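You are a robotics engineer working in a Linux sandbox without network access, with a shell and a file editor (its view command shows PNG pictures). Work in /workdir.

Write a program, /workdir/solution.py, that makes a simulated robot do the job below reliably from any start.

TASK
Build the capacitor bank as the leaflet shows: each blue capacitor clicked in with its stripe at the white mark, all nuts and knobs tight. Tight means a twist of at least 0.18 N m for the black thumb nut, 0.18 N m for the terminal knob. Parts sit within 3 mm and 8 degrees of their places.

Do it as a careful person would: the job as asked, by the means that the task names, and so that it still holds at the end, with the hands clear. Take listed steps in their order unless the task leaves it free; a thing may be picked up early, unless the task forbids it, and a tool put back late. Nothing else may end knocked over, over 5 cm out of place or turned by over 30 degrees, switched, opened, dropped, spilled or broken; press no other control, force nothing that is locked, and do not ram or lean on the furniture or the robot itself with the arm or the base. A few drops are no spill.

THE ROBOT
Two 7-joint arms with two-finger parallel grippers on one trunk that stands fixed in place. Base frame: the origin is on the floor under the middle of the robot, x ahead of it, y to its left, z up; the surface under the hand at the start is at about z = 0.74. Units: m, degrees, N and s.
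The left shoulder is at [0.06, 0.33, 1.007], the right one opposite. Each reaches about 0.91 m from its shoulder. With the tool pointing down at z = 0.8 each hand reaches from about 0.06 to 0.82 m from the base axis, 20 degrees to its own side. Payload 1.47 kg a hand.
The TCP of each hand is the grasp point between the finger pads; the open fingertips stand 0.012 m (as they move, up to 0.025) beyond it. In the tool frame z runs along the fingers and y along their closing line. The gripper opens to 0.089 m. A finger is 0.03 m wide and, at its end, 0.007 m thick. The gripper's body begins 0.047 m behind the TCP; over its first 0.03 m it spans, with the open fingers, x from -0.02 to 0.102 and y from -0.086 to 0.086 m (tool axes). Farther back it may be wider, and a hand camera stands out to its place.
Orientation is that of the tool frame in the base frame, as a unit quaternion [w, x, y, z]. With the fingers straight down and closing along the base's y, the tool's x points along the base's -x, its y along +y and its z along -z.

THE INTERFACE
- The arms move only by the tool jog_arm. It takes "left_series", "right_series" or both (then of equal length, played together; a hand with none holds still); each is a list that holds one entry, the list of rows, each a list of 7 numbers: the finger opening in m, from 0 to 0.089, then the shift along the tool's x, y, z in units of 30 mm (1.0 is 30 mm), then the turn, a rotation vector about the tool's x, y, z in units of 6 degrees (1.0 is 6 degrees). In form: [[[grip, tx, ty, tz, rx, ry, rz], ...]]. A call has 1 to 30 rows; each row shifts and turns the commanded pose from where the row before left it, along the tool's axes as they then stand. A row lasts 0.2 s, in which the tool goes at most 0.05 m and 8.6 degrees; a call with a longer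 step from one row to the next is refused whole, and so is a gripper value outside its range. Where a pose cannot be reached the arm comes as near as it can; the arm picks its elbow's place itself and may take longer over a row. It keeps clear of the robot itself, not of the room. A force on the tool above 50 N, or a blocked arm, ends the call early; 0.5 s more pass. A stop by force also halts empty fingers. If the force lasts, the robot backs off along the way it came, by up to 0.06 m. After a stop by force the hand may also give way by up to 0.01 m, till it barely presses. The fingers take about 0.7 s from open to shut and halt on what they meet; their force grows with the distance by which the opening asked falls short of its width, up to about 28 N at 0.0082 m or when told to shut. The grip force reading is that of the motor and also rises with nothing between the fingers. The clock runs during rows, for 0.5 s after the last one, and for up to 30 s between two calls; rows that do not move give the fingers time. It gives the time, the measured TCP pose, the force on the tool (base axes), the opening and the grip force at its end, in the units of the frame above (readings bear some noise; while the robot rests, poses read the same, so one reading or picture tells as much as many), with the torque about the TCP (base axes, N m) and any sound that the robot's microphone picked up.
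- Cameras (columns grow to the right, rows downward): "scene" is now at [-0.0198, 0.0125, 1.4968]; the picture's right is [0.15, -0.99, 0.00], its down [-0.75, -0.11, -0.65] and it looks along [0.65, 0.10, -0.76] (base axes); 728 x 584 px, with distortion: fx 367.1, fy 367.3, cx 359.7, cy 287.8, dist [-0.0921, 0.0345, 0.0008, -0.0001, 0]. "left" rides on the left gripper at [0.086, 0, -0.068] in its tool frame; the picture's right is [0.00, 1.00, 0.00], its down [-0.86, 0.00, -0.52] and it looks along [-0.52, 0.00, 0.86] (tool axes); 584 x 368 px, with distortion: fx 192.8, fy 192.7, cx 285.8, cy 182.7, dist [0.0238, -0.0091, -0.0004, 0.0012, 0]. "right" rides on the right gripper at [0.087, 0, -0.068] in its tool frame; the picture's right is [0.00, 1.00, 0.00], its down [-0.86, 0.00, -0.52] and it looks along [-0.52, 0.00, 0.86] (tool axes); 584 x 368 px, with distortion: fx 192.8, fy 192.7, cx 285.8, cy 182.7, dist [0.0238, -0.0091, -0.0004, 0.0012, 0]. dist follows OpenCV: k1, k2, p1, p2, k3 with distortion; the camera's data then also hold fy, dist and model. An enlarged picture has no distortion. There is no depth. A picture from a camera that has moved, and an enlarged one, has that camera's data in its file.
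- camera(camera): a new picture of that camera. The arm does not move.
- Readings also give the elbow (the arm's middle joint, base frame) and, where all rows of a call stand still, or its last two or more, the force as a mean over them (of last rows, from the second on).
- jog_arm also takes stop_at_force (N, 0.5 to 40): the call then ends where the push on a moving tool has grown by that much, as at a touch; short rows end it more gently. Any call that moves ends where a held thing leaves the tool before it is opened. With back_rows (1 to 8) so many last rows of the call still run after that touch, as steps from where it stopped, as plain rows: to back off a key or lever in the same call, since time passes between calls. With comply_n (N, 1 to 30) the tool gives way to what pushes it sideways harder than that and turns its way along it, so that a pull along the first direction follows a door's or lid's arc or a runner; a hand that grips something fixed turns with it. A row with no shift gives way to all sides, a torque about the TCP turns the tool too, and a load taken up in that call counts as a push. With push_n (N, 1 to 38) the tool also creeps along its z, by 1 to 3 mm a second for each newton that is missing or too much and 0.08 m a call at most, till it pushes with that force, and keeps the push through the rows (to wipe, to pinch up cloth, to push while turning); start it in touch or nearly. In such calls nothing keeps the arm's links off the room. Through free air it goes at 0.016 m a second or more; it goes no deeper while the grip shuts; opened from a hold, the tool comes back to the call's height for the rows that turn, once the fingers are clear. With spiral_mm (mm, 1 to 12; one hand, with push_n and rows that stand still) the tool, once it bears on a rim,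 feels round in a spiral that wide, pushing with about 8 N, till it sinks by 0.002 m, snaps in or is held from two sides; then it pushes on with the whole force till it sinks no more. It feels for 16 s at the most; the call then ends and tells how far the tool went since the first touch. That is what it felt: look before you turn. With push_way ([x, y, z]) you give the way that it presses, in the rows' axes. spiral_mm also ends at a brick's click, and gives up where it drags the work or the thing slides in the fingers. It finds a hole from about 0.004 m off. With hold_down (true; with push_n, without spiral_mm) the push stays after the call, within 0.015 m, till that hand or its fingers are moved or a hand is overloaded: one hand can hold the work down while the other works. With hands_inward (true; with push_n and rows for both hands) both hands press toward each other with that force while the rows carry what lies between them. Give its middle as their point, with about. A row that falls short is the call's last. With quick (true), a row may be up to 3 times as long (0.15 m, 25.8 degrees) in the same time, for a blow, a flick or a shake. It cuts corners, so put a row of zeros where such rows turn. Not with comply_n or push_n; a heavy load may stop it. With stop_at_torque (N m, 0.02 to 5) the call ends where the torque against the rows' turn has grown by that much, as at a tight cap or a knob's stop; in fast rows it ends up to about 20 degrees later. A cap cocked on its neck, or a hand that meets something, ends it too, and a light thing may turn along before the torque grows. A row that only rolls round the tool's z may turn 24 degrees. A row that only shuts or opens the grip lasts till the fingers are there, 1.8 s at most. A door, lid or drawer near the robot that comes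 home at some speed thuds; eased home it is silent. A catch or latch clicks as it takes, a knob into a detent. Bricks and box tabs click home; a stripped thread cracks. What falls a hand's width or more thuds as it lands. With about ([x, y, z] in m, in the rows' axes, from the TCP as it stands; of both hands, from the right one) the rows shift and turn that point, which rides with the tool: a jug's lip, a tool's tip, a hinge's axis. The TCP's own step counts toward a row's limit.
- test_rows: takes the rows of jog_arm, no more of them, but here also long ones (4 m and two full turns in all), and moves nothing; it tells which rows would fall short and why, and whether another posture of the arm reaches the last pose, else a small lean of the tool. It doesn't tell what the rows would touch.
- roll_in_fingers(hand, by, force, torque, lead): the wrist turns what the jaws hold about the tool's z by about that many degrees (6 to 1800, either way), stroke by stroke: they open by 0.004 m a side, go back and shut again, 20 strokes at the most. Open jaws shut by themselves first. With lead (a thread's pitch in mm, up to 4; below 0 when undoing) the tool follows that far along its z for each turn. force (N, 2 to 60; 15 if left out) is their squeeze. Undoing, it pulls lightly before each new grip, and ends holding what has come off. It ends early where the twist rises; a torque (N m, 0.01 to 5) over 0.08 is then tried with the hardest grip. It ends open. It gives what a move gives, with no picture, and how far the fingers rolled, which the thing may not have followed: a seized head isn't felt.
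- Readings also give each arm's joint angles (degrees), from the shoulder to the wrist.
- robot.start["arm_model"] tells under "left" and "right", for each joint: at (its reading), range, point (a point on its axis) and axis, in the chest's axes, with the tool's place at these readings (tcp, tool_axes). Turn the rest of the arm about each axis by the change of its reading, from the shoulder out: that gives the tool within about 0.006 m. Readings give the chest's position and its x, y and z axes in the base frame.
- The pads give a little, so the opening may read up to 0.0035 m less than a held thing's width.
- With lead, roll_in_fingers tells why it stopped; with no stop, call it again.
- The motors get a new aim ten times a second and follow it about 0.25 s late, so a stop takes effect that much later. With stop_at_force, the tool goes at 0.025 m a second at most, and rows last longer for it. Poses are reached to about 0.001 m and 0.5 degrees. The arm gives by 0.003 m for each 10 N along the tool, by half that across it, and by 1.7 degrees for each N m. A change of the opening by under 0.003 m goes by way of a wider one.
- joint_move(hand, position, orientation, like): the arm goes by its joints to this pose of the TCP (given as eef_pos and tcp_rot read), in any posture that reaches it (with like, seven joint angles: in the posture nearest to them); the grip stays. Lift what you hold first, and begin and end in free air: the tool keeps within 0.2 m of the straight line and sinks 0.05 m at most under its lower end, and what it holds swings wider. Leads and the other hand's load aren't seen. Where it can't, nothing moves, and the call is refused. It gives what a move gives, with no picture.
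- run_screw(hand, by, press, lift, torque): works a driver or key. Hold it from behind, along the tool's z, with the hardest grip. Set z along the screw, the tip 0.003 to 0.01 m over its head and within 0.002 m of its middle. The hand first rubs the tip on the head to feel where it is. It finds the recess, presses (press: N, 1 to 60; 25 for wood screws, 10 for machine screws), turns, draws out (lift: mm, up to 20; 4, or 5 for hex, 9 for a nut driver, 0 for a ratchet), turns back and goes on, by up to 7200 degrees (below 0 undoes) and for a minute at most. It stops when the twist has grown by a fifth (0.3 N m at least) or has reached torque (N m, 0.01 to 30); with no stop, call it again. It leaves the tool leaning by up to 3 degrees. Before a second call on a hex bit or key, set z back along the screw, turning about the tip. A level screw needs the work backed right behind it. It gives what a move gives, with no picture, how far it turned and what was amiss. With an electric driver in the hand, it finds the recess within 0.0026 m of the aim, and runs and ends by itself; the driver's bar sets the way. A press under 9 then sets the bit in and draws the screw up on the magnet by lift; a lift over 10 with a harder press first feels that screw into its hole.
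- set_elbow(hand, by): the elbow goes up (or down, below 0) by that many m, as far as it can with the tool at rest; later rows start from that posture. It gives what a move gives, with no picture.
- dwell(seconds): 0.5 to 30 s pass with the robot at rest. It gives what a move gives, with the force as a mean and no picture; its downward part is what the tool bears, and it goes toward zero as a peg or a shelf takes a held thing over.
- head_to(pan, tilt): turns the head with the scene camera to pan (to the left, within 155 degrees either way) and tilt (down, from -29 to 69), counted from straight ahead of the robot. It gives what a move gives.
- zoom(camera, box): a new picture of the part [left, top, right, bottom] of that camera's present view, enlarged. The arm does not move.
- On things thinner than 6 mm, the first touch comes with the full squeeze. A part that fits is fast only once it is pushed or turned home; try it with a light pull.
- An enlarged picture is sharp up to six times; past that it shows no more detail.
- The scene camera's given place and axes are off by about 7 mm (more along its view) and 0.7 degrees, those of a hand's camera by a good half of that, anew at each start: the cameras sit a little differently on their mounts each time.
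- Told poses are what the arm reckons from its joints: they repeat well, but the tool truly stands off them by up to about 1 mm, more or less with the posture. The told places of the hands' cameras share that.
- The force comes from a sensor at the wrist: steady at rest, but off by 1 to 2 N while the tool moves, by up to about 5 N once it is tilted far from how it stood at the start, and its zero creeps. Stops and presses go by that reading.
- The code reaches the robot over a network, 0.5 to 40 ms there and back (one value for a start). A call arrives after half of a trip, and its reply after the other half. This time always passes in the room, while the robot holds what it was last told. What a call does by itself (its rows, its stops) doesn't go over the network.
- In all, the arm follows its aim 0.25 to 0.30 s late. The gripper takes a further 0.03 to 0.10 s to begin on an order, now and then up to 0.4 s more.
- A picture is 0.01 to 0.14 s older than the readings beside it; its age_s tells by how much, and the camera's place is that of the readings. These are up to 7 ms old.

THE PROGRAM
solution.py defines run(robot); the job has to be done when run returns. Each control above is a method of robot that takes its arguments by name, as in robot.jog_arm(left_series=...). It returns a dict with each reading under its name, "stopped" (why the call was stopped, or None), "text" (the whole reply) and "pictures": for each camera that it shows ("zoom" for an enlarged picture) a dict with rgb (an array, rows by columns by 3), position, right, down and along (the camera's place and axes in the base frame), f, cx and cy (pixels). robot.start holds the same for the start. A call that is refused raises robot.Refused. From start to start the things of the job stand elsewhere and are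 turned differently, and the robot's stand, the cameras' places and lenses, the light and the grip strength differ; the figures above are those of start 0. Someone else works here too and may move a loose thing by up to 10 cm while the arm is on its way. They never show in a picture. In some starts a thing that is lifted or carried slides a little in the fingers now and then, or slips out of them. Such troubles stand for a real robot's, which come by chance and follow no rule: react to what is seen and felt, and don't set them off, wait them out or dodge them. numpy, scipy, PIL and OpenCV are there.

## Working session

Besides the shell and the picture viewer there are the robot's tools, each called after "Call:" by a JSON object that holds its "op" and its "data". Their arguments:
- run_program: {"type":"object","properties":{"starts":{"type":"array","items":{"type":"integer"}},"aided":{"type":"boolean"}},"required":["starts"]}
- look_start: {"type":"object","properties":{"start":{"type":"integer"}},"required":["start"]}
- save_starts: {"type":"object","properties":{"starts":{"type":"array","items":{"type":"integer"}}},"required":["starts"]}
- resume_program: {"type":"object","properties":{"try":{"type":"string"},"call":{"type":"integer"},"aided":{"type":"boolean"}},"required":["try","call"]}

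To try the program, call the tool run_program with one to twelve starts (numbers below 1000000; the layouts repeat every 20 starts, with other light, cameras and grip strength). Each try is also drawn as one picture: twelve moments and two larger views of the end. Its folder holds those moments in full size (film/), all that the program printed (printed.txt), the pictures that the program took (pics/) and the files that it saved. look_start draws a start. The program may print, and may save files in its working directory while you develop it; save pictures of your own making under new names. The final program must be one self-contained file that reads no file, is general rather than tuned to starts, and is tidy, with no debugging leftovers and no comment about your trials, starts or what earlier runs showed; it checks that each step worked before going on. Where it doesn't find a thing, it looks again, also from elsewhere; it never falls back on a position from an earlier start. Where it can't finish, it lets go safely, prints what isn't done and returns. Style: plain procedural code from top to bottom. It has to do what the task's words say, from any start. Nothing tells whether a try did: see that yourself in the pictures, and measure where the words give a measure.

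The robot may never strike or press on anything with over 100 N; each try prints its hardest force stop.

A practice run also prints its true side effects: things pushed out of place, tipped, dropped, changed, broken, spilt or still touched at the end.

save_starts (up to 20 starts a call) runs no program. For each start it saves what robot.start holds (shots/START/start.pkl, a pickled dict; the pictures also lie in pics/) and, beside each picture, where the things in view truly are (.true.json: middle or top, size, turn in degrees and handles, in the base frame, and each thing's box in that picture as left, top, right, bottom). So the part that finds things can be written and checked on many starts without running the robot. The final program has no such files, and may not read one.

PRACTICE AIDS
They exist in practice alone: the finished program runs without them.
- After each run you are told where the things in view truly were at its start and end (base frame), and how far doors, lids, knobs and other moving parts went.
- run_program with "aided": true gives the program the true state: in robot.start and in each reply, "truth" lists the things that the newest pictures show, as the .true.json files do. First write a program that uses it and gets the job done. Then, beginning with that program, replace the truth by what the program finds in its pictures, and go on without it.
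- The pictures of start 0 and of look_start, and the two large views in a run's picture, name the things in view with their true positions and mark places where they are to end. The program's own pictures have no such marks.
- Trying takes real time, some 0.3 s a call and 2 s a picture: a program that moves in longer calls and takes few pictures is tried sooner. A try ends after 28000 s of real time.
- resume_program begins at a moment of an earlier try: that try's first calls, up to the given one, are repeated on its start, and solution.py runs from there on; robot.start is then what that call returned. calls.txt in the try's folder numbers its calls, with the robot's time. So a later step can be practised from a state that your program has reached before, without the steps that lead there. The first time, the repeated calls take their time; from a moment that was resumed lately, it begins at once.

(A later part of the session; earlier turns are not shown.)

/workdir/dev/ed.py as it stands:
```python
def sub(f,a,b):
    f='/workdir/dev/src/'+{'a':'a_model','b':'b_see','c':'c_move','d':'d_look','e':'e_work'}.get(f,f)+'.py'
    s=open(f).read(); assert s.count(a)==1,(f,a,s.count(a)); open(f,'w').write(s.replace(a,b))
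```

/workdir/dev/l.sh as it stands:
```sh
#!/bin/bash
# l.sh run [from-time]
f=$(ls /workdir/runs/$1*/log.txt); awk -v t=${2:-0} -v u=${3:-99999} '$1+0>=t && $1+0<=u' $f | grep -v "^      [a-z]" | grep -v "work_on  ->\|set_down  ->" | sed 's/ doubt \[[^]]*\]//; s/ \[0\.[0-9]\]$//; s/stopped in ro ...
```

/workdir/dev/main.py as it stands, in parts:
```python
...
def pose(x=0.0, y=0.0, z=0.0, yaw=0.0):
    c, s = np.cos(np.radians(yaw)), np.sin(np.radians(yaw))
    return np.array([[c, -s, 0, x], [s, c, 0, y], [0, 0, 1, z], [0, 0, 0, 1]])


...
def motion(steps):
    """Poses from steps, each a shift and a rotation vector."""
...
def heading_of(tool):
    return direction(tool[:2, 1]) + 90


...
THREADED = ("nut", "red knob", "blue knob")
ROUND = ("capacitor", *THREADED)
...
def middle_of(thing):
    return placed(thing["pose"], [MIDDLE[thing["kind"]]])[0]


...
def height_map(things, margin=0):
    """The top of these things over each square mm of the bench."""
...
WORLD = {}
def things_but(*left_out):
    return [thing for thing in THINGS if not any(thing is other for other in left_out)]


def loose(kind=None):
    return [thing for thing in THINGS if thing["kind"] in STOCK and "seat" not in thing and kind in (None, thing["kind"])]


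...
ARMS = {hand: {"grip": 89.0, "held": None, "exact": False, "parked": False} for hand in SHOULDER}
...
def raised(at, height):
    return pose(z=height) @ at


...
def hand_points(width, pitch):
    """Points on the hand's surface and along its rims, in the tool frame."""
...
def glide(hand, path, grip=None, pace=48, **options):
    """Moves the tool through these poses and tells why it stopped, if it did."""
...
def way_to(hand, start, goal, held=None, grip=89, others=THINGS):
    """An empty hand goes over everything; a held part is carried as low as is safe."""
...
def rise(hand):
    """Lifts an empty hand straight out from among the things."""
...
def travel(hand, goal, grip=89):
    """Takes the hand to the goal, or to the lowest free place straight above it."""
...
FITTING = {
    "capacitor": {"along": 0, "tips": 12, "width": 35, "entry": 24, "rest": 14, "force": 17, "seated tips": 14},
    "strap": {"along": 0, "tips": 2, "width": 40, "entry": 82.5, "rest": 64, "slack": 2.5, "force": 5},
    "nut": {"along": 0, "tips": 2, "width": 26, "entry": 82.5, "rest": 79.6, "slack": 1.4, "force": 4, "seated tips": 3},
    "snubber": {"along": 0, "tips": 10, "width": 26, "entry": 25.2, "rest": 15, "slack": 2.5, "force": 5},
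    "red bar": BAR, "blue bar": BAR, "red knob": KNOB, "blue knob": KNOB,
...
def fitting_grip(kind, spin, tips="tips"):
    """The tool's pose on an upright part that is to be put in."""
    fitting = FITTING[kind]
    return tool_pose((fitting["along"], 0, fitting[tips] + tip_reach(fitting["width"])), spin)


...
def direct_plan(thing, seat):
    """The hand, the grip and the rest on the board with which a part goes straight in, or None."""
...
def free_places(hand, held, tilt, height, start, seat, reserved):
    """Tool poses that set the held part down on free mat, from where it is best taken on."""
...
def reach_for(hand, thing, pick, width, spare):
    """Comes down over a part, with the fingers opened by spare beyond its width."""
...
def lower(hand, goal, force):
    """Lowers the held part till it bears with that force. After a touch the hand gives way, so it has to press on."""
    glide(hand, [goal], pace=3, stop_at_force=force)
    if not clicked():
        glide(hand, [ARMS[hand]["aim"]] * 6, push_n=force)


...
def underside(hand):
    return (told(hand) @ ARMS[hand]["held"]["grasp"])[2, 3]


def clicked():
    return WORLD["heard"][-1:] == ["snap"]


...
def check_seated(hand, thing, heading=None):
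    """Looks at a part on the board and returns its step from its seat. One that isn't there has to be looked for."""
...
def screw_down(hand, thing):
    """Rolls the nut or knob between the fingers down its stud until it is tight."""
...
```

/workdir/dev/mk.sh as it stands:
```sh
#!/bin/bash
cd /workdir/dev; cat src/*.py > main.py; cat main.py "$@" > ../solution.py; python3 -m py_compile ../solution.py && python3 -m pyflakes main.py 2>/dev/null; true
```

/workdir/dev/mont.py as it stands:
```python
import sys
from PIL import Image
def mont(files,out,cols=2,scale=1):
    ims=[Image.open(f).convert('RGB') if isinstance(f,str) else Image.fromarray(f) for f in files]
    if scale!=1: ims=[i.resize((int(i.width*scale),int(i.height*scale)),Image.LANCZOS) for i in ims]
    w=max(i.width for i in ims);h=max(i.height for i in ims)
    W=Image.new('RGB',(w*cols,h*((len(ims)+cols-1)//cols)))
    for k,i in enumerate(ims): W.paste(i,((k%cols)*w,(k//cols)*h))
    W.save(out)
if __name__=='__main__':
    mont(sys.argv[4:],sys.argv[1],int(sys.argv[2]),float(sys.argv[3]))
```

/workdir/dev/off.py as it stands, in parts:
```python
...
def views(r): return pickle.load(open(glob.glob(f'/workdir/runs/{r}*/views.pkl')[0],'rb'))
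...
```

```bash
cd /workdir/dev; ./l.sh 027 | grep -v "home_in\|joint_move\|sight_board" | head -150
```

```text
   74.9 #  9 calibrate  -> None {'left': [-0.63, -0.54, 6.09, 0.04, 0.04, 0.2], 'right': [-1.74, -0.76, -1.15, 0.12, 0.09, 0.04]}(563.3,-4.1,0|-93.3,0) TRUTH d=[-0.7, -0.1, 0.2] dyaw=-0.3 tilt=0 [1.1]
   84.0 # 10 discover 1 strap(398.7,71.3,0|-96.7,0) TRUTH d=[1.7, 0.3, -0.0] dyaw=0.3 tilt=0 snubber(536.2,-223.4,0|165.1,0) TRUTH d=[0.2, -0.4, -0.0] dyaw=1.1 tilt=0 capacitor(494.9,352,0|55.1,0) TRU
   84.0 # 10 get_bearings  -> None [-8.75, -2.21, 1.24, 0.02, 0.27, 0.36]
   84.0 # 10 board_goal 2 -> (563.3,-4.1,0|-93.3,0) 
   84.0 # 10 > work_on capacitor (52,58,14|0,0)
   92.9 # 12 inspect left capacitor(643.2,174.7,-0|-95.5,0) None -> True  TRUTH d=[0.2, -1.3, 0.0] dyaw=-0.5 tilt=0 share 0.50
   92.9 # 12 > shift capacitor(643.2,174.7,-0|-95.5,0) (52,58,14|0,0)
   92.9 # 12 arm_agrees left [(640.4,175.7,94.3|-20.5,180),(640.4,175.7,34.3|-20.5,180),(675,175,94.3|-140,180),(675,175,34.3|-140,180)] -> True 
  102.7 # 12    jog F5 at (639.9,175.6,34|-20.5,179.8) F=[-0.1, 0, 0.1] w=50.8 
  103.7 # 12 take left capacitor(643.2,174.7,-0|-95.5,0) (-0.8,-2.9,34.3|75,180) 35 16 -> None w=34.4
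  103.7 # 12 > set_down left (675,175,34.3|-140,180)
  110.8 # 12    jog F3 at (675.5,174.8,35|-139.8,179.8) F=[-0.3, 0.1, -0.4] w=34.4 
  112.6 # 12    jog_arm {'push_n': 3} at (675.3,174.7,34.7|-139.8,179.7) F=[0.9, 0, 2.0] w=34.4 
  115.6 # 12 shift  -> None 
  115.6 # 12 > work_on capacitor (52,58,14|0,0)
  120.1 # 14 inspect left capacitor(583.3,175.3,0|-13.4,0) -26.11 -> True  TRUTH d=[0.3, -0.8, 0.1] dyaw=-0.4 tilt=0 share 0.49
  125.1 # 14    jog F5 at (583.4,174.9,36.2|-13.6,179.9) F=[-0.1, 0.3, 0.2] w=48.4 
  126.1 # 14 take left capacitor(583.3,175.3,0|-13.4,0) (0,0,36.3|0,180) 35 14 -> None w=34.8
  130.2 # 15 measure_held left 2 -> True [0.2, 0, 36.3, -0.1, 0.1, -1.1]best 0.66 TRUTH d=[-0.2, -0.6, 0.0] dyaw=-0.2 tilt=0
  133.7 # 16    jog F17 at (618.4,-60.4,51.2|-94.5,179.8) F=[-0.1, 0.5, 1.0] w=34.8 
  135.4 # 16    jog_arm {'push_n': 17} at (618.2,-60.4,50.1|-94.5,179.7) F=[-8.3, 6.7, 16.4] w=34.8  {'heard': 'snap'}
  135.4 # 16 put_in left (52,58,14|0,0) -> None under 13.8
  140.2 # 18 measure_seated left capacitor(618.7,-60.4,14|-93.3,0) -> [0.54, -0.19, 0.8, 0.2, -0.4, -0.0] best 0.58
  140.2 # 18 > work_on capacitor (52,-4,14|0,0)
  142.9 # 20 inspect left capacitor(674.3,173.6,0|145,0) None -> True  TRUTH d=[0.3, -0.3, 0.1] dyaw=0.0 tilt=0 share 0.49
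  142.9 # 20 > shift capacitor(674.3,173.6,0|145,0) (52,-4,14|0,0)
  142.9 # 20 arm_agrees left [(668.9,174.1,97.6|-5,170),(668.9,174.1,37.6|-5,170),(650,175,97.6|0,170),(650,175,37.6|0,170)] -> True 
  151.7 # 20    jog F5 at (669.5,174,37.9|-5,170) F=[-0.1, 0.1, 0.4] w=50.8 
  153.6 # 20 take left capacitor(674.3,173.6,0|145,0) (4.7,2.7,37.6|-150,170) 35 16 -> None w=34.8
  153.6 # 20 > set_down left (650,175,37.6|0,170)
  158.1 # 20    jog F3 at (650.3,175,38.2|-0.1,170) F=[-0.6, 0.4, 0.6] w=34.8 
  159.8 # 20    jog_arm {'push_n': 3} at (650.3,174.9,38.2|-0.1,169.9) F=[-0.1, 0.4, 2.8] w=34.8 
  162.8 # 20 shift  -> None 
  162.8 # 20 > work_on capacitor (52,-4,14|0,0)
  163.8 # 22 inspect left capacitor(655,174.1,0|148.4,0) None -> True  TRUTH d=[0, -0.9, 0.1] dyaw=-1.6 tilt=0 share 0.53
  163.8 # 22 > shift capacitor(655,174.1,0|148.4,0) (52,-4,14|0,0)
  163.8 # 22 arm_agrees left [(661.8,172.1,95.7|-16.6,170),(661.8,172.1,35.7|-16.6,170),(650,175,95.7|0,170),(650,175,35.7|0,170)] -> True 
  169.2 # 22    jog F5 at (662.4,172.2,35.3|-16.6,170.2) F=[-0.2, 0.2, 0.1] w=50.4 
  170.3 # 22 take left capacitor(655,174.1,0|148.4,0) (-6.8,-1.8,35.7|-165,170) 35 16 -> None w=34.4
  170.3 # 22 > set_down left (650,175,35.7|0,170)
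  174.9 # 22    jog F3 at (650,174.5,35.9|-0.2,170) F=[0.3, 0.2, 0.1] w=34.4 
  176.6 # 22    jog_arm {'push_n': 3} at (650,174.5,35.8|-0.2,170) F=[-0.3, 0.3, 2.7] w=34.4 
  179.5 # 22 shift  -> None 
  179.5 # 22 > work_on capacitor (52,-4,14|0,0)
  181.0 # 24 inspect left capacitor(642.5,174,0|165.6,0) -15.21 -> True  TRUTH d=[0.5, -1, 0.1] dyaw=-0.4 tilt=0 share 0.53
  185.9 # 24    jog F5 at (642.1,173.7,36|-14.6,179.8) F=[-0.3, 0.3, -0.1] w=48.4 
  187.0 # 24 take left capacitor(642.5,174,0|165.6,0) (0,0,36.3|180,180) 35 14 -> None w=34.8
  191.5 # 25 measure_held left 2 -> True [-1.5, -0.5, 37.3, -0.3, -0.3, 179.9]best 0.78 TRUTH d=[0.6, -1.6, -0.1] dyaw=-0.3 tilt=0
  194.0 # 26    jog F17 at (556.2,-55.5,51.8|86.4,179.8) F=[-0.3, 0.4, 0.8] w=34.8 
  195.8 # 26    jog_arm {'push_n': 17} at (556.2,-56.1,50.7|86.4,179.7) F=[-8.3, 6.3, 16.5] w=34.8  {'heard': 'snap'}
  195.8 # 26 put_in left (52,-4,14|0,0) -> None under 13.4
  200.9 # 28 measure_seated left capacitor(556.7,-56.7,14|-93.3,0) -> [-0.3, 0.14, 0.13, -0.1, 0.45, -0.0] best 0.67
  200.9 # 28 > work_on capacitor (0,58,14|0,0)
  203.5 # 30 inspect left capacitor(616.4,244.7,0|112.6,0) 108.42 -> True  TRUTH d=[0.5, -1.3, 0.1] dyaw=-0.4 tilt=0 share 0.65
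  208.6 # 30    jog F5 at (616,244.8,36.6|112.6,179.9) F=[-0.2, 0.2, 0.1] w=48.8 
  209.6 # 30 take left capacitor(616.4,244.7,0|112.6,0) (0,0,36.3|0,180) 35 14 -> None w=34.8
  219.3 # 31 measure_held left 2 -> True [-1.4, 0, 36.4, -0, 0.2, 0.0]best 0.72 TRUTH d=[0.1, -0.6, 0.5] dyaw=-0.1 tilt=0
  222.7 # 32    jog F17 at (621.8,-7,57.2|-93,179.8) F=[-5.9, 4, 9.6] w=34.8 
  224.4 # 32    jog_arm {'push_n': 17} at (621.6,-7.2,49.4|-93,179.6) F=[-8.6, 5.4, 14.2] w=34.8  {'heard': 'snap'}
  224.4 # 32 put_in left (0,58,14|0,0) -> None under 13.0
  229.8 # 34 measure_seated left capacitor(622.1,-8.4,14|-93.3,0) -> [0.44, -0.14, 0.78, 0.3, -0.34, 0.0] best 0.53
  229.8 # 34 > work_on capacitor (0,-4,14|0,0)
  237.1 # 36 inspect left capacitor(644.8,324.1,-0|95.6,0) 93.46 -> True  TRUTH d=[0.9, -1.9, 0.0] dyaw=0.6 tilt=0 share 0.59
  242.2 # 36    jog F5 at (644.9,324.3,36.8|95.3,179.9) F=[0, 0.1, 0.2] w=48.8 
  243.7 # 36 take left capacitor(644.8,324.1,-0|95.6,0) (0,0,36.3|0,180) 35 14 -> None w=34.8
  251.6 # 37 measure_held left 2 -> True [-0.8, -0.4, 36.9, -0, 0.4, -0.1]best 0.82 TRUTH d=[0.1, -0.3, 0.1] dyaw=0.4 tilt=0
  254.8 # 38    jog F17 at (559.6,-3.7,51.8|-93.6,179.7) F=[-0.3, 0.1, 0.7] w=34.8 
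  256.6 # 38    jog_arm {'push_n': 17} at (559.6,-3.8,50.7|-93.6,179.7) F=[-7.3, 6, 16.4] w=34.8  {'heard': 'snap'}
  256.6 # 38 put_in left (0,-4,14|0,0) -> None under 13.8
  261.5 # 40 measure_seated left capacitor(559.9,-5,14|-93.3,0) -> [1.26, -0.1, 1.29, 0.37, -0.86, 0.0] best 0.56
  261.5 # 40 > work_on capacitor (-52,58,14|0,0)
  266.9 # 42 inspect left capacitor(494.5,351.2,-0|61.4,0) 62.57 -> True  TRUTH d=[0.5, -1.9, 0.0] dyaw=0.4 tilt=0 share 0.58
  271.9 # 42    jog F5 at (493.8,351,36.3|61.5,179.9) F=[-0.2, 0.1, -0.2] w=48.8 
  272.9 # 42 take left capacitor(494.5,351.2,-0|61.4,0) (0,0,36.3|0,180) 35 14 -> None w=34.8
  278.8 # 43 measure_held left 2 -> True [-1, -0.2, 36.3, -0, -0.2, 1.1]best 0.70 TRUTH d=[-0.5, -0, -0.0] dyaw=-0.3 tilt=0
  282.1 # 44    jog F17 at (624.9,45,56.8|-92.4,179.6) F=[-6.2, 3.8, 9.7] w=34.8 
  283.8 # 44    jog_arm {'push_n': 17} at (625,45.1,53.1|-92.4,179.6) F=[0.1, 0.7, 1.7] w=34.8 
  283.8 # 45 measure_held left 2 -> True [-1.4, 0.3, 40.1, -0, -0.5, 1.1]best 0.62 TRUTH d=[-0.3, -0.2, -1.0] dyaw=-0.5 tilt=0
  284.8 # 45    jog_arm {} at (625,45,64.8|-92.3,179.7) F=[-0.3, 0.4, 0.1] w=34.8  {'heard': 'pop'}
  284.8 # 46 measure_held left 2 -> False [-1.4, 0.3, 40.1, -0, -0.5, 1.1]best 0.21 TRUTH d=[-0.4, -0.3, -5.3] dyaw=-0.4 tilt=0
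  285.7 # 46 SETBACK the capacitor sits badly in the fingers
  285.7 # 46 > set_down left (625,200,40.1|-80,179.7)
  291.6 # 46    jog F3 at (625.1,200.1,39.5|-79.8,179.7) F=[-0.2, 0.3, -0.5] w=34.8 
  293.3 # 46    jog_arm {'push_n': 3} at (625.5,199.8,35.2|-79.8,179.7) F=[-1.3, 0.6, 2.9] w=34.8 
  296.2 # 46 > work_on capacitor (52,58,14|0,0)
  296.2 # 46 > go_back_to capacitor(618.8,-60.8,14|-93.4,0)
  298.8 # 48 measure_seated left capacitor(618.8,-60.1,14|-93.1,0) -> [0.47, -0.15, 1.05, 0.34, -0.26, -0.0] best 0.50
  304.3 # 48    jog F5 at (618.4,-60,53|-99.8,179.8) F=[-0.5, 0.4, -0.1] w=45.6 
  307.6 # 48    jog_arm {'push_n': 18} at (618.4,-60.3,53.4|-99.8,179.8) F=[-9.2, 6.8, 17.0] w=34.8 
  310.9 # 48 go_back_to  -> None 
  310.9 # 48 > work_on capacitor (52,-4,14|0,0)
  310.9 # 48 > go_back_to capacitor(556.9,-56.7,14|-93.1,0)
  312.8 # 50 measure_seated left capacitor(557,-56.4,14|-93.2,0) -> [0.36, -0.31, 0.31, 0.08, -0.12, 1.0] best 0.50
  317.6 # 50    jog F5 at (556.4,-56.6,52|-59.9,179.9) F=[-0.5, 0.2, 0.0] w=44.4 
  320.7 # 50    jog_arm {'push_n': 18} at (556.7,-56.7,52.3|-59.9,179.9) F=[-9, 7.3, 17.6] w=34.4 
  323.9 # 50 go_back_to  -> None 
  323.9 # 50 > work_on capacitor (0,58,14|0,0)
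  323.9 # 50 > go_back_to capacitor(621.8,-7.9,14|-93.2,0)
  325.7 # 52 measure_seated left capacitor(622,-8,14|-93.1,0) -> [0.48, -0.16, 0.89, 0.33, -0.33, 1.0] best 0.51
  330.5 # 52    jog F5 at (621.7,-8.5,52.9|-100.1,180) F=[-0.2, 0.3, 0.0] w=44.8 
  331.4 # 52    jog_arm {} at (621.9,-8.5,52.9|-100.1,179.8) F=[-1.2, 0.4, 0.0] w=34.8  {'heard': 'pop'}
  333.6 # 52    jog_arm {'push_n': 18} at (621.9,-8.6,52.9|-100.1,179.9) F=[-10.3, 6.6, 18.3] w=34.8  {'heard': 'snap'}
  337.3 # 52 go_back_to  -> None 
  344.9 # 53 discover 1 
  344.9 # 53 survey  -> None
  344.9 # 53 > work_on capacitor (52,58,14|0,0)
  344.9 # 53 > go_back_to capacitor(619.2,-59.9,14|-93.1,0)
  351.6 # 55 measure_seated right capacitor(618.4,-58.5,14|-93.1,0) -> [-0.46, 0.23, 0.22, -0.16, 0.58, 0.0] best 0.70
  356.4 # 55    jog F5 at (618.7,-57.6,52.4|80.1,179.8) F=[-0.1, -0.2, 0.4] w=44.8 
  359.5 # 55    jog_arm {'push_n': 18} at (619,-57.7,52.5|80.1,179.9) F=[-9.3, -5.4, 18.5] w=34.8 
  363.0 # 55 go_back_to  -> None 
  363.0 # 55 > work_on capacitor (52,-4,14|0,0)
  363.0 # 55 > go_back_to capacitor(556.5,-55.1,14|-93.1,0)
  375.7 # 57 measure_seated left capacitor(557,-56.4,14|-93.2,0) -> [0.5, -0.42, 0.57, -0, -0.22, 1.0] best 0.51
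  380.4 # 57    jog F5 at (556.6,-57,52.6|-60.2,179.8) F=[-0.1, 0.3, 0.0] w=44.8 
  383.5 # 57    jog_arm {'push_n': 18} at (557,-56.8,52.7|-60.1,179.9) F=[-8.7, 7.5, 17.7] w=34.4 
  386.8 # 57 go_back_to  -> None 
  386.8 # 57 > work_on capacitor (0,58,14|0,0)
  386.8 # 57 > go_back_to capacitor(621.8,-7.9,14|-93.2,0)
  388.8 # 59 measure_seated left capacitor(622,-8.4,14|-93.1,0) -> [0.23, -0.19, 0.67, 0.26, -0.27, 0.0] best 0.51
  393.5 # 59    jog F5 at (622,-8.4,52.8|-100,179.7) F=[-0.1, 0.4, 0.0] w=45.2 
  397.5 # 59    jog_arm {'push_n': 18} at (621.7,-8.4,52.9|-100,179.8) F=[-10.7, 6.6, 18.2] w=34.8 
  401.2 # 59 go_back_to  -> None 
  401.2 # 59 > work_on capacitor (0,-4,14|0,0)
  401.2 # 59 > go_back_to capacitor(560.1,-5,14|-93.1,0)
  403.1 # 61 measure_seated left capacitor(560.3,-5,14|-93.2,0) -> [1.11, 0.21, 1.43, 0.48, -0.62, 0.0] best 0.64
  407.9 # 61    jog F5 at (560.3,-6.4,53.9|-60.1,179.8) F=[0.1, 0.3, 0.0] w=45.2 
  409.3 # 61    jog_arm {} at (560.3,-6.1,53.6|-60.1,179.8) F=[-0.2, 0.5, 0.0] w=34.4  {'heard': 'pop'}
  411.5 # 61    jog_arm {'push_n': 18} at (560.5,-6.2,53.8|-60.1,179.8) F=[-8.9, 6.5, 16.8] w=34.4  {'heard': 'snap'}
  414.7 # 61 go_back_to  -> None 
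  414.7 # 61 > work_on capacitor (52,58,14|0,0)
  414.7 # 61 > go_back_to capacitor(619.3,-60.4,14|-93.2,0)
  416.6 # 63 measure_seated left capacitor(619.2,-60.3,14|-93.1,0) -> [0.42, -0.11, 0.62, 0.23, -0.3, -0.0] best 0.51
  421.4 # 63    jog F5 at (618.8,-60.3,52.4|-100,179.8) F=[-0.2, 0.6, 0.1] w=45.2 
  422.9 # 63    jog_arm {} at (619.2,-60.4,52.6|-100,179.8) F=[-0.5, 0.2, -0.1] w=34.8  {'heard': 'pop'}
  425.0 # 63    jog_arm {'push_n': 18} at (619.2,-60.5,52.6|-100,179.8) F=[-10.3, 7.6, 18.1] w=34.8  {'heard': 'snap'}
  428.6 # 63 go_back_to  -> None 
  436.5 # 64 discover 1 
  436.5 # 64 survey  -> None
  436.5 # 64 > work_on capacitor (52,58,14|0,0)
  436.5 # 64 > go_back_to capacitor(619.2,-60.3,14|-93.1,0)
  443.2 # 66 measure_seated right capacitor(618.7,-59.2,14|-93.1,0) -> [-0.27, 0.12, 0.31, -0.19, 0.46, 0.0] best 0.67
  448.0 # 66    jog F5 at (618.8,-58.6,53.1|79.9,179.8) F=[0.2, 0.4, 0.5] w=44.8 
  451.1 # 66    jog_arm {'push_n': 18} at (618.9,-59,52.3|79.9,179.8) F=[-8.5, -5.2, 16.9] w=34.8 
  454.4 # 66 go_back_to  -> None 
  454.4 # 66 > work_on capacitor (52,-4,14|0,0)
  454.4 # 66 > go_back_to capacitor(556.8,-55.8,14|-93.1,0)
  468.2 # 68 measure_seated left capacitor(557.3,-57.2,14|-93.2,0) -> [0.42, -0.36, 0.27, 0.02, -0.3, 1.0] best 0.56
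  473.0 # 68    jog F5 at (556.8,-57.4,52.6|-59.9,179.9) F=[-0.1, 0.6, 0.2] w=45.2 
  476.6 # 68    jog_arm {'push_n': 18} at (557.1,-57.4,52.8|-59.9,180) F=[-8.9, 7.6, 17.9] w=34.4 
```

```bash
cd /workdir/dev; cat v.py off.py; python3 v.py 027 42,44,45 3 0.6; grep -n "heard\|pop\|snap" ../runs/027_start11/calls.txt | head -20; sed -n 1,3p ../runs/027_start11/calls.txt | cut -c1-300
```

```text
from off import *
# v.py run i,j,k-l [cols] [scale] [raw]: pictures (numbered as "#" after taking) with the things known at the next picture
V=views(sys.argv[1]); ii=[]
for p in sys.argv[2].split(','): a=list(map(int,p.split('-'))); ii+=range(a[0],a[-1]+1)
ims=[]
for i in ii:
    v=restore(V[i-1]); n=V[min(i,len(V)-1)]; th=list(n['things'])
    th+=[{'kind':a['held']['kind'],'pose':V[i-1]['told'][h]@a['held']['grasp']} for h,a in n['arms'].items() if a['held'] and V[i-1]['arms'][h]['held']]
    im=draw(v,[] if 'raw' in sys.argv else [t for t in th if t['kind']!='board' or 'board' in sys.argv])
    if im.shape[1]>600: im=cv2.resize(im,(584,int(584*im.shape[0]/im.shape[1])),interpolation=cv2.INTER_AREA) if len(ii)>2 else im
    cv2.putText(im,f"{i} {V[i-1]['tag']} {V[i-1]['t']}",(4,16),0,0.55,(255,255,0),1); ims.append(im)
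mont(ims,'/workdir/pics/a.png',int(sys.argv[3]) if len(sys.argv)>3 else 3,float(sys.argv[4]) if len(sys.argv)>4 else 1)
import sys,pickle,glob,cv2,numpy as np,time,types
sys.path.insert(0,'/workdir/dev')
from mont import mont
np.set_printoptions(precision=2,suppress=True,linewidth=200)
src=''.join(open(f).read() for f in sorted(glob.glob('/workdir/dev/src/*.py')))
open('/workdir/dev/main.py','w').write(src)
import main as M
from main import *
def cam_of(pic): return frame(np.column_stack([pic['right'],pic['down'],pic['along']]),np.array(pic['position'])*1e3-BENCH)
def view_of(pic,cover=()): return new_view(pic['rgb'],cam_of(pic),pic['f'],(pic['cx'],pic['cy']),cover)
PAL=np.array([(0,0,255),(255,0,0),(255,140,0),(255,255,0),(200,170,60),(120,0,160),(255,255,255),(0,0,0),(0,160,0),(0,90,90),(0,0,0)],float)
def classes(v):
    f=v['fits'][:-1].copy(); f[4]*=0.9; f[7]=0
    return np.clip(PAL[f.argmax(0)]*f.max(0)[...,None],0,255).astype(np.uint8)
def gainpic(p,m): 
    g=p['gain'][MATERIALS.index(m)]; return np.clip(np.dstack([-g,g,0*g])*255,0,255).astype(np.uint8)
def draw(v,things,im=None,col=(255,0,255)):
    im=np.clip(v['rgb'],0,255).astype(np.uint8).copy() if im is None else im
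    for h in hulls_of(things):
        p,d=project(v,h)
        if d.min()>8: cv2.polylines(im,[cv2.convexHull((p*16).round().astype(np.int32))],True,col,1,cv2.LINE_AA,4)
    return im
def draw_edges(v,kind,at,im=None,heights=None):
    im=np.clip(v['rgb'],0,255).astype(np.uint8).copy() if im is None else im
    E=EDGES[kind]; P=placed(at,E[:,:3]); O=E[:,3:6]@at[:3,:3].T
    ok=(((v['pose'][:3,3]-P)*O).sum(1)*E[:,9]>=0)&in_sight(v,P,height_map([]) if heights is None else heights)
    for u in project(v,P[ok])[0]: cv2.circle(im,(int(u[0]*16),int(u[1]*16)),20,(255,0,255),-1,cv2.LINE_AA,4)
    if ok.any():
        p,t,a=find_edges(v,E[ok],at,0.5); u,d=project(v,placed(at,p))
        for q,m,z in zip(u,((t-u)*a).sum(1),d):
            if abs(m)<2*max(.15*v['f']/z,.45): cv2.circle(im,(int(q[0]*16),int(q[1]*16)),20,(0,255,0),-1,cv2.LINE_AA,4)
    return im
def show(T): return f"({T[0,3]:.1f},{T[1,3]:.1f},{T[2,3]:.1f}) yaw {direction(T[:2,0]):.1f} lean {lean_of(T):.1f}"
def log(r): return pickle.load(open(glob.glob(f'/workdir/runs/{r}/log.pkl')[0],'rb'))
def views(r): return pickle.load(open(glob.glob(f'/workdir/runs/{r}*/views.pkl')[0],'rb'))
def restore(e):
    THINGS[:]=pickle.loads(pickle.dumps(e['things'])); LENS.update(e['lens'])
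    for h in ARMS: ARMS[h]=pickle.loads(pickle.dumps(e['arms'][h]))
    if THINGS: WORLD['board']=THINGS[0]; WORLD['outline']=e['outline']; WORLD['goal']=THINGS[0]['pose']
    return new_view(cv2.imdecode(e['jpg'],1),*e['args'])
FITS=[]
def verbose():
    f,s,ag=M.fit_edges,M.search_pose,M.agreement
    def g(k,st,vs,*a,**kw):
        r=f(k,st,vs,*a,**kw); print('  fit',k,show(st),'->',show(r[0]),f'{r[1]:.2f}'); FITS.append((k,r[0],vs,a[0],r[1])); return r
    def h(k,st,ps,*a,**kw):
        r=s(k,st,ps,*a,**kw); print('  search',k,show(r[0]),f'{r[1]:.2f}',ag(k,r[0][None],ps)[0]*1e3); return r
    M.fit_edges,M.search_pose=g,h
def replay(V,i):
    """restores picture i (1-based); look() then returns the following pictures in turn"""
    v=restore(V[i-1]); st={'i':i-1}
    def look(*a):
        e=V[st['i']]; st['e']=e; st['i']+=1; return new_view(cv2.imdecode(e['jpg'],1),*e['args'])
    st['e']=V[i-1]; M.look=look; M.told=lambda h:st['e']['told'][h]; M.go_and_face=lambda *a,**k:None
    return v
def central(v,kind=None): return min([t for t in THINGS if t['kind'] in STOCK and kind in (None,t['kind'])],key=lambda t:norm(project(v,[middle_of(t)])[0][0]-(292,184)))
def fitpics(): return [draw_edges(v,k,at,None,h) for k,at,vs,h,s in FITS for v in vs]

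WORLD.update(slipped=False,whim=0,heard=[],readings={h+'_joint angles':[0]*7 for h in ARMS})
1 1.1 s head_to
2 2.5 s joint_move
3 3.8 s joint_move
```

View /workdir/pics/a.png

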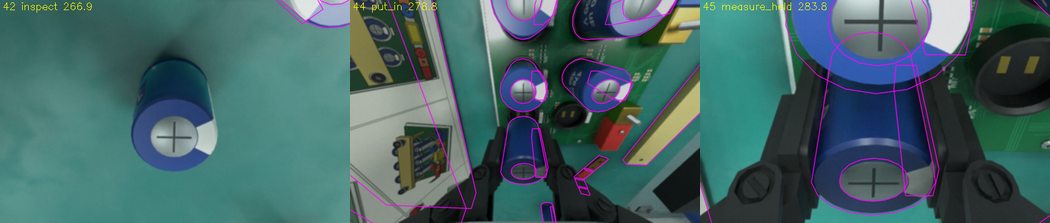

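```bash
cd /workdir/dev; python3 v.py 027 43,45,46 3 1; cat > t_.py <<'EOF'
from off import *
V=views('027')
for i in (42,43,44,45,46):
    e=V[i-1]; print(i,e['tag'],e['t'],e['told']['left'][:3,3].round(1),[ (t['centre'],t['tilt']) for t in e['truth'] if t['name']=='link capacitor' and abs(t['centre'][1]-0.045)<0.02 and t['centre'][0]>0.6])
EOF
python3 t_.py
```

```text
42 inspect 266.9 [493.1 348.1 133.6] []
43 measure_held 278.8 [624.4  44.   81.2] [([0.625, 0.043, 0.81], 0)]
44 put_in 278.8 [624.4  44.   81.2] [([0.625, 0.043, 0.81], 0)]
45 measure_held 283.8 [625.   45.1  53.1] [([0.625, 0.044, 0.779], 0)]
46 measure_held 284.8 [625.   45.   64.8] [([0.625, 0.044, 0.795], 0)]
```

View /workdir/pics/a.png

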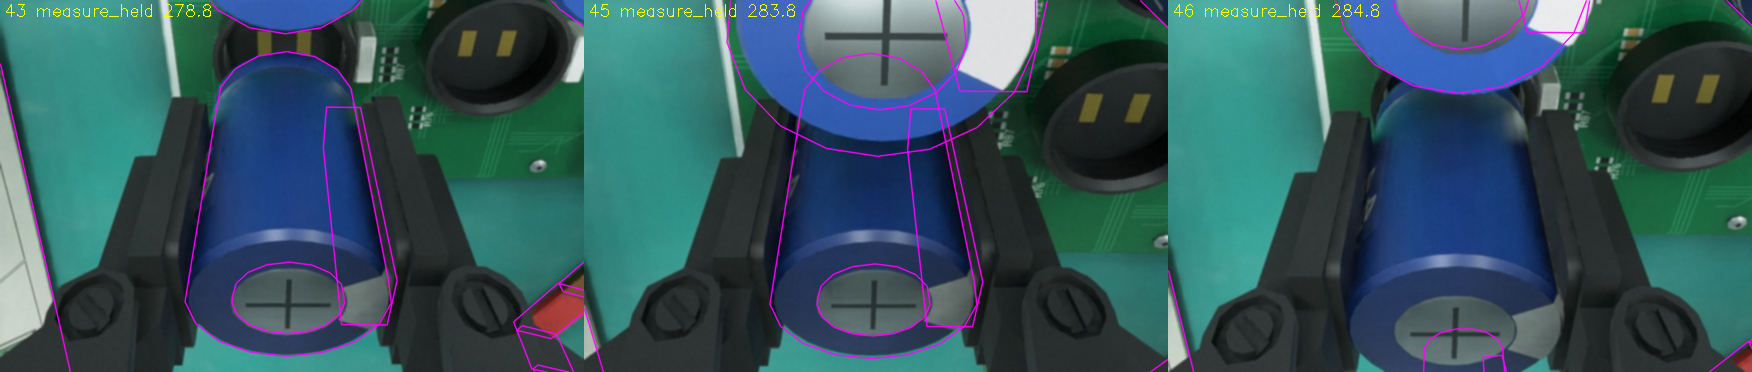

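```bash
cd /workdir/dev; ./l.sh 027 560 | grep -v "home_in\|joint_move\|sight_board\|> work_on\|go_back_to  ->\|arm_agrees" | cut -c1-170 | tail -95
```

```text
  563.1 # 84 measure_seated left capacitor(563.1,46.1,14|-93.3,0) -> [0.46, -0.16, 0.61, 0.26, -0.4, 0.0] best 0.58
  564.9 # 86 inspect left strap(397.3,70.2,0|-96.5,0) 263.36 -> True  TRUTH d=[0.3, -0.8, 0.0] dyaw=0.5 tilt=0 share 0.48
  568.6 # 86    jog F5 at (397.9,70.6,26.2|-96.6,179.9) F=[-0.3, 0.8, -0.3] w=54.0 
  570.3 # 86 take left strap(397.3,70.2,0|-96.5,0) (0,0,25.9|0,180) 40 14 -> None w=40.0
  572.3 # 87 measure_held left 2 -> True [-0.1, -0.3, 26.2, -0, -0, 0.0]best 0.67 TRUTH d=[0.4, -0.6, 0.1] dyaw=-0.4 tilt=0
  575.6 # 88    jog F5 at (591,-7.4,90.4|-93,179.9) F=[-0.2, 1, -1.3] w=40.0 
  577.4 # 88    jog_arm {'push_n': 5} at (591.2,-7.7,90.4|-93.1,179.9) F=[-1.4, 0.3, 2.6] w=40.0 
  577.4 # 88 put_in left (0,27,64|0,0) -> None under 64.2
  582.0 # 90 measure_seated left strap(591.3,-7.4,64|-93.1,0) -> [0.44, 0.39, 1.83, 0.3, -0.64, 0.1] best 0.63
  595.9 # 92 inspect right nut(642.8,-233.2,0|60.4,0) 17.59 -> True  TRUTH d=[-0.2, -0.2, 0.0] dyaw=-116.6 tilt=0 share 0.82
  600.4 # 92    jog F5 at (642.6,-233.1,26.9|20.4,179.8) F=[0.4, -0.3, 0.7] w=39.6 
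  601.3 # 92 take right nut(642.8,-233.2,0|60.4,0) (0,0,26.9|-40,180) 26 14 -> None w=25.6
  605.8 # 93 measure_held right 2 -> True [-0.5, 0.3, 26.4, 0, -0, -40.0]best 0.93 TRUTH d=[0.2, -0.4, 0.6] dyaw=-117.1 tilt=1
  608.3 # 94    jog F4 at (595.6,85.2,106.5|46.9,179.8) F=[-1, -0.2, -0.8] w=25.6 touch
  610.0 # 94    jog_arm {'push_n': 4} at (595.6,85.1,106.5|46.9,179.9) F=[-2, -1.5, 4.3] w=25.6 
  610.0 # 94 put_in right (-92,27,79.6|180,0) -> None under 80.1
  672.3 # 94    roll_in_fingers {'by': 1800} at (596,85.8,104.1|-122.6,179.9) F=[0.1, 0.2, 0.3] w=38.4  {'fingers rolled': 1070, 'strokes': 7}
  672.3 # 95 measure_seated right nut(595.7,86,74|86.8,0) -> [0.81, 0.51, 3.54, -0.19, 0.08, 0.0] best 0.89
  732.4 # 95    roll_in_fingers {'by': 1800} at (596.3,86.2,103.2|-133.1,179.5) F=[0.2, 0.1, 0.2] w=39.6  {'fingers rolled': 910, 'strokes': 6}
  732.4 # 96 measure_seated right nut(595.7,86,74|86.8,0) -> [0.82, 0.64, 1.11, -0.14, 0.18, 0.0] best 0.76
  766.4 # 96    roll_in_fingers {'by': 1800} at (596,87.2,103|71.6,179.5) F=[0.4, 0.1, 0.1] w=38.4 the twist at the wrist rose to the torque asked for {'fingers rolled': 
  769.9 # 98 measure_seated right nut(595.4,86.7,74|86.8,0) -> [-0.37, -0.02, -0.05, 0.1, 0.02, 0.0] best 0.70
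  772.8 #100 inspect right nut(696.9,-224.8,0|-178.3,0) -5.08 -> True  TRUTH d=[-1.1, 0.2, 0.0] dyaw=150.7 tilt=0 share 0.79
  777.2 #100    jog F5 at (696.4,-225,26.8|-18.1,179.7) F=[0.3, 0, 0.2] w=39.6 
  778.4 #100 take right nut(696.9,-224.8,0|-178.3,0) (0,0,26.9|160,180) 26 14 -> None w=25.6
  781.4 #101 measure_held right 2 -> True [0.5, -0.1, 26.7, -0.3, 0.1, 159.8]best 0.88 TRUTH d=[-1.4, -0.5, 0.3] dyaw=151.1 tilt=0
  784.3 #102    jog F4 at (584.5,-97.5,106.7|7,179.5) F=[0.1, 0, 0.3] w=25.6 touch
  786.1 #102    jog_arm {'push_n': 4} at (584.5,-97.5,106.7|7,179.5) F=[-1.5, -0.8, 3.8] w=25.2 
  786.1 #102 put_in right (92,27,79.6|-60,0) -> None under 80.0
  847.9 #102    roll_in_fingers {'by': 1800} at (586.5,-97.9,104.7|-163.4,179) F=[0, 0.3, 0.4] w=38.4  {'fingers rolled': 1070, 'strokes': 7}
  847.9 #103 measure_seated right nut(585.4,-97,74|-153,0) -> [-0.33, 0.26, 3.52, 0.07, -0.05, 0.0] best 0.83
  908.8 #103    roll_in_fingers {'by': 1800} at (587.1,-98.1,102.7|-163.6,179.2) F=[0.2, 0.1, 0.2] w=38.4  {'fingers rolled': 900, 'strokes': 6}
  908.8 #104 measure_seated right nut(585.4,-97,74|-153,0) -> [-0.36, -0.07, 1.09, 0.13, 0.08, 0.0] best 0.83
  943.2 #104    roll_in_fingers {'by': 1800} at (586.8,-97.7,102.7|40.6,179.5) F=[0.3, 0, 0.2] w=38.4 the twist at the wrist rose to the torque asked for {'fingers rolled
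  946.6 #106 measure_seated right nut(585.7,-97.8,74|-152.9,0) -> [-0.23, 0.44, 0.99, -0.37, -0.08, 0.0] best 0.77
  960.4 #108 inspect left red bar(477.5,172.7,0|63.6,0) 242.87 -> True  TRUTH d=[0.6, -0.9, 0.0] dyaw=0.6 tilt=0 share 0.65
  965.1 #108    jog F5 at (502,221.9,26.3|-116.4,179.9) F=[-0.6, 0.9, 0.2] w=35.2 
  966.0 #108 take left red bar(477.5,172.7,0|63.6,0) (55,0,26.6|180,180) 21 14 -> None w=21.2
  967.7 #109 measure_held left 2 -> True [55.2, 0.7, 26.5, 0.6, -0.1, -179.6]best 0.67 TRUTH d=[0.3, -1.2, 0.2] dyaw=-0.2 tilt=0
  970.4 #110    jog F5 at (502.1,95.3,60.2|-92.4,179.6) F=[-0.9, 1.2, 0.2] w=21.2 
  972.1 #110    jog_arm {'push_n': 5} at (502.2,95.3,59.8|-92.4,179.9) F=[-2.5, 2.6, 4.2] w=20.8 
  972.1 #110 put_in left (-43,-67,34|180,0) -> None under 33.6
  977.0 #112 measure_seated left red bar(500.3,40.5,34|86.8,0) -> [-0.06, -0.21, -1.02, -0.15, -0.27, 0.73] best 0.57
  989.2 #114 inspect right blue bar(366,-275.5,0|-3.9,0) -4.29 -> True  TRUTH d=[-0.6, -0.5, 0.0] dyaw=0.1 tilt=0 share 0.72
  993.8 #114    jog F5 at (421.1,-278.9,26.3|-3.8,179.8) F=[0, 0.1, 0.1] w=34.8 
  994.8 #114 take right blue bar(366,-275.5,0|-3.9,0) (55,0,26.6|0,180) 21 14 -> None w=20.8
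  999.1 #115 measure_held right 2 -> True [54.4, 0.8, 26.9, 0.1, -1, -0.3]best 0.61 TRUTH d=[-0.7, -0.4, -0.0] dyaw=0.2 tilt=0
 1001.8 #116    jog F5 at (492.3,-98.4,60.9|-93,179.4) F=[0.1, 0, -0.3] w=20.8 
 1003.5 #116    jog_arm {'push_n': 5} at (492.7,-98.3,60|-92.9,179.7) F=[0.1, -1, 4.2] w=20.8 
 1003.5 #116 put_in right (43,-67,34|0,0) -> None under 33.9
 1008.3 #118 measure_seated right blue bar(494.8,-43.5,34|-93,0) -> [0.09, -0.44, 0.94, 0.96, -0.76, 0.01] best 0.63
 1012.2 #120 inspect right snubber(535,-222.3,0|164,0) -16.91 -> True  TRUTH d=[-1, 0.7, 0.0] dyaw=0.0 tilt=0 share 0.75
 1017.3 #120    jog F5 at (535.1,-222.3,34.6|-16.1,180) F=[0.3, 0.1, 0.1] w=40.0 
 1018.2 #120 take right snubber(535,-222.3,0|164,0) (0,0,34.9|180,180) 26 14 -> None w=26.0
 1023.8 #121 measure_held right 2 -> True [0.4, -0, 34.7, 0.5, 0, 179.9]best 0.67 TRUTH d=[0.7, -0.8, 0.2] dyaw=0.0 tilt=0
 1027.9 #122    jog F5 at (497.5,-1.9,49.5|86.8,179.6) F=[0, -1.5, -0.2] w=26.0 
 1029.7 #122    jog_arm {'push_n': 5} at (497.6,-1.9,49.3|86.8,179.9) F=[-1.3, -1.9, 4.7] w=26.0 
 1029.7 #122 put_in right (0,-67,15|0,0) -> None under 14.6
 1034.2 #124 measure_seated right snubber(496.7,-1.2,15|-93,0) -> [-0.93, 0.62, 0.92, 0.11, 0.9, -0.2] best 0.65
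 1038.3 #126 inspect right red knob(598.1,-316.9,0|11.4,0) -8.74 -> True  TRUTH d=[-0.9, 0.1, 0.4] dyaw=27.4 tilt=0 share 0.64
 1042.4 #126    jog F5 at (597,-317,32|-8.8,179.7) F=[0.2, 0.1, 0.0] w=39.6 
 1043.6 #126 take right red knob(598.1,-316.9,0|11.4,0) (0,0,32.4|-20,180) 26 14 -> None w=25.6
 1047.3 #127 measure_held right 2 -> True [0.3, -0, 32.1, 0, -0.7, -20.1]best 0.72 TRUTH d=[-0.7, -0.6, -0.2] dyaw=27.3 tilt=0
 1049.2 #128    jog F4 at (499.5,41.9,78.3|37.2,179.3) F=[0.3, 0, 0.0] w=25.6 
 1050.9 #128    jog_arm {'push_n': 4} at (499.3,41.7,76.6|37.2,179.3) F=[-3.3, -2.4, 4.7] w=25.6 
 1050.9 #128 put_in right (-43,-67,45.8|150,0) -> None under 44.5
 1112.3 #128    roll_in_fingers {'by': 1800} at (499.6,42,74.5|-143.2,179.3) F=[0.3, -0.1, 0.0] w=38.4  {'fingers rolled': 1080, 'strokes': 7}
 1112.3 #129 measure_seated right red knob(499.5,41.6,39|57.2,0) -> [0.83, 0.81, 3.73, -0.49, -0.36, 0.0] best 0.85
 1173.0 #129    roll_in_fingers {'by': 1800} at (499.6,42.3,78.4|-143.6,178.9) F=[0.3, 0.1, 0.0] w=38.4  {'fingers rolled': 900, 'strokes': 6}
 1173.0 #130 measure_seated right red knob(499.5,41.6,39|57.2,0) -> [0.94, 1.01, 1.49, -0.37, -0.32, -0.0] best 0.78
 1206.3 #130    roll_in_fingers {'by': 1800} at (499.2,41.9,76.4|13.4,179.8) F=[0.4, 0, 0.1] w=38.4 the twist at the wrist rose to the torque asked for {'fingers rolled':
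 1209.7 #132 measure_seated right red knob(499.1,42.2,39|56.9,0) -> [-0.26, 0, 0.62, 0.36, -0, -0.0] best 0.74
 1212.1 #134 inspect right blue knob(511.3,-309.2,0|-54.7,0) 7.76 -> True  TRUTH d=[-0.7, -0.2, 0.4] dyaw=74.3 tilt=0 share 0.72
 1216.5 #134    jog F5 at (510.8,-309.1,32|5.3,179.8) F=[0.3, 0, 0.0] w=40.0 
 1217.5 #134 take right blue knob(511.3,-309.2,0|-54.7,0) (0,0,32.4|60,180) 26 14 -> None w=25.2
 1220.2 #135 measure_held right 2 -> True [-0.5, -0.6, 31.9, 0.3, -0.3, 60.0]best 0.68 TRUTH d=[-0.3, -0.6, 0.1] dyaw=73.6 tilt=0
 1222.8 #136    jog F4 at (493.1,-43.5,78|27.1,179.7) F=[0.1, -0.1, 0.0] w=25.2 
 1224.5 #136    jog_arm {'push_n': 4} at (493.1,-43.7,77.1|27.1,179.7) F=[-1.9, -1.5, 3.1] w=25.2 
 1224.5 #136 put_in right (43,-67,45.8|60,0) -> None under 45.2
 1286.4 #136    roll_in_fingers {'by': 1800} at (494.9,-42.8,75|-163.1,179.6) F=[0.3, -0.2, 0.3] w=38.4  {'fingers rolled': 1090, 'strokes': 7}
 1286.4 #137 measure_seated right blue knob(494.6,-43.4,39|-33.1,0) -> [-1.11, 0.62, 3.64, 0.19, -0.49, 0.0] best 0.76
 1347.5 #137    roll_in_fingers {'by': 1800} at (494.4,-43.8,77.9|-163.6,179.3) F=[0.3, 0, 0.1] w=38.4  {'fingers rolled': 900, 'strokes': 6}
 1347.5 #138 measure_seated right blue knob(494.6,-43.4,39|-33.1,0) -> [-0.87, 0.17, 1.58, 0.27, -0.64, -0.0] best 0.79
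 1381.1 #138    roll_in_fingers {'by': 1800} at (493.8,-43.6,77.3|-4.5,179.8) F=[0.3, -0.1, 0.2] w=38.4 the twist at the wrist rose to the torque asked for {'fingers roll
 1384.8 #140 measure_seated right blue knob(493.9,-43.5,39|-33.1,0) -> [0.12, -0.07, 1.64, 0.05, 0.2, -0.0] best 0.68
 1393.2 #140 END
```

```bash
cd /workdir/dev; cat > e_.py <<'EOF'
from ed import sub
sub('e', '"rest": 45.8, "slack": 1.2', '"rest": 45, "slack": 1.8')
sub('e', '"rest": 79.6, "slack": 1.4', '"rest": 79.8, "slack": 1.4')
sub('e', '"force": 17, "seated tips": 14}', '"force": 17, "seated tips": 50}')
sub('e', '''    if not clicked():
        glide(hand, [ARMS[hand]["aim"]] * 6, push_n=force)
''', '''    for _ in range(3):
        if clicked():
            return
        glide(hand, [ARMS[hand]["aim"]] * 8, push_n=force)
        if WORLD["readings"][hand + "_force"][2] > 0.5 * force:
            return
''')
sub('e', '''        glide(hand, [raised(arm["aim"], fitting["entry"] + 8 - underside(hand))])
''', '''        glide(hand, [raised(arm["aim"], fitting["entry"] + 8 - underside(hand))])
        if kind == "capacitor":
            WORLD["heard"].clear()
''')
sub('d', '(0, 3, 6, 9, 12, 15, 18, -3)', '(0, 3, 6, 9, 12, 15, 18, -3, -6)')
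sub('d', 'slide == -3 and', 'slide == -6 and')
sub('e', '''    kind, width = thing["kind"], FITTING[thing["kind"]]["width"]
    grips = [fitting_grip(kind, heading, "seated tips") for heading in range(0, 360, 20) if kind in ROUND]
    heights, at = height_map(things_but(thing), 1), pose(*thing["pose"][:3, 3])
''', '''    kind, at = thing["kind"], pose(*thing["pose"][:3, 3])
    grips = [fitting_grip(kind, heading, "seated tips") for heading in range(0, 360, 20) if kind in ROUND]
    heights, width = height_map(things_but(thing), 1), (FITTING[kind]["width"] + 10) * (kind in THREADED)
''')
sub('e', 'hand_points(width + 10, 4), heights) > 0]', 'hand_points(width, 4), heights) > 0]')
sub('e', '''    step = check_seated(hand, thing, heading_of(grip))
    reach_for(hand, thing, pose(*(thing["pose"] @ motion(step))[:3, 3]) @ grip, width, 10)
    if kind in THREADED:
        return screw_down(hand, thing)
    glide(hand, [ARMS[hand]["aim"]], 0)
    glide(hand, [ARMS[hand]["aim"]] * 8, push_n=18)
    glide(hand, [ARMS[hand]["aim"]], width + 8)
    rise(hand)
    thing["done"] = True
''', '''    step = check_seated(hand, thing, heading_of(grip))
    pick = pose(*(thing["pose"] @ motion(step))[:3, 3]) @ grip
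    if kind in THREADED:
        reach_for(hand, thing, pick, width - 10, 10)
        return screw_down(hand, thing)
    travel(hand, raised(pick, 6), 0)
    lower(hand, pick, FITTING[kind]["force"])
    rise(hand)
    thing["done"] = True
''')
sub('e', '''    thing = min(strays or loose(kind), key=lambda thing: norm(middle_of(thing) - (WORLD["board"]["pose"] @ seat)[:3, 3]))
''', '''    choice = sorted(strays or loose(kind), key=lambda thing: norm(middle_of(thing) - (WORLD["board"]["pose"] @ seat)[:3, 3]))
    thing = next((thing for thing in choice if not strays and direct_plan(thing, seat)), choice[0])
''')
sub('e', '''            places = list(itertools.islice(free_places(hand, held, tilt, height, pick, seat, list(reserved)), 3))
            places = [place for place in places if way_to(hand, pick, place, held)]
''', '''            places = list(itertools.islice(free_places(hand, held, tilt, height, pick, seat, list(reserved)), 40))
            onward = (place for place in places if not reserved and direct_plan(dict(held, pose=place @ held["grasp"]), seat))
            places = [place for place in [*itertools.islice(onward, 2), *places[:3]] if way_to(hand, pick, place, held)]
''')
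sub('e', 'for place in places[:2]:', 'for place in places[:3]:')
EOF
PYTHONPATH=. python3 e_.py && ./mk.sh harness.py inject.py && echo ok
```

```text
ok
```

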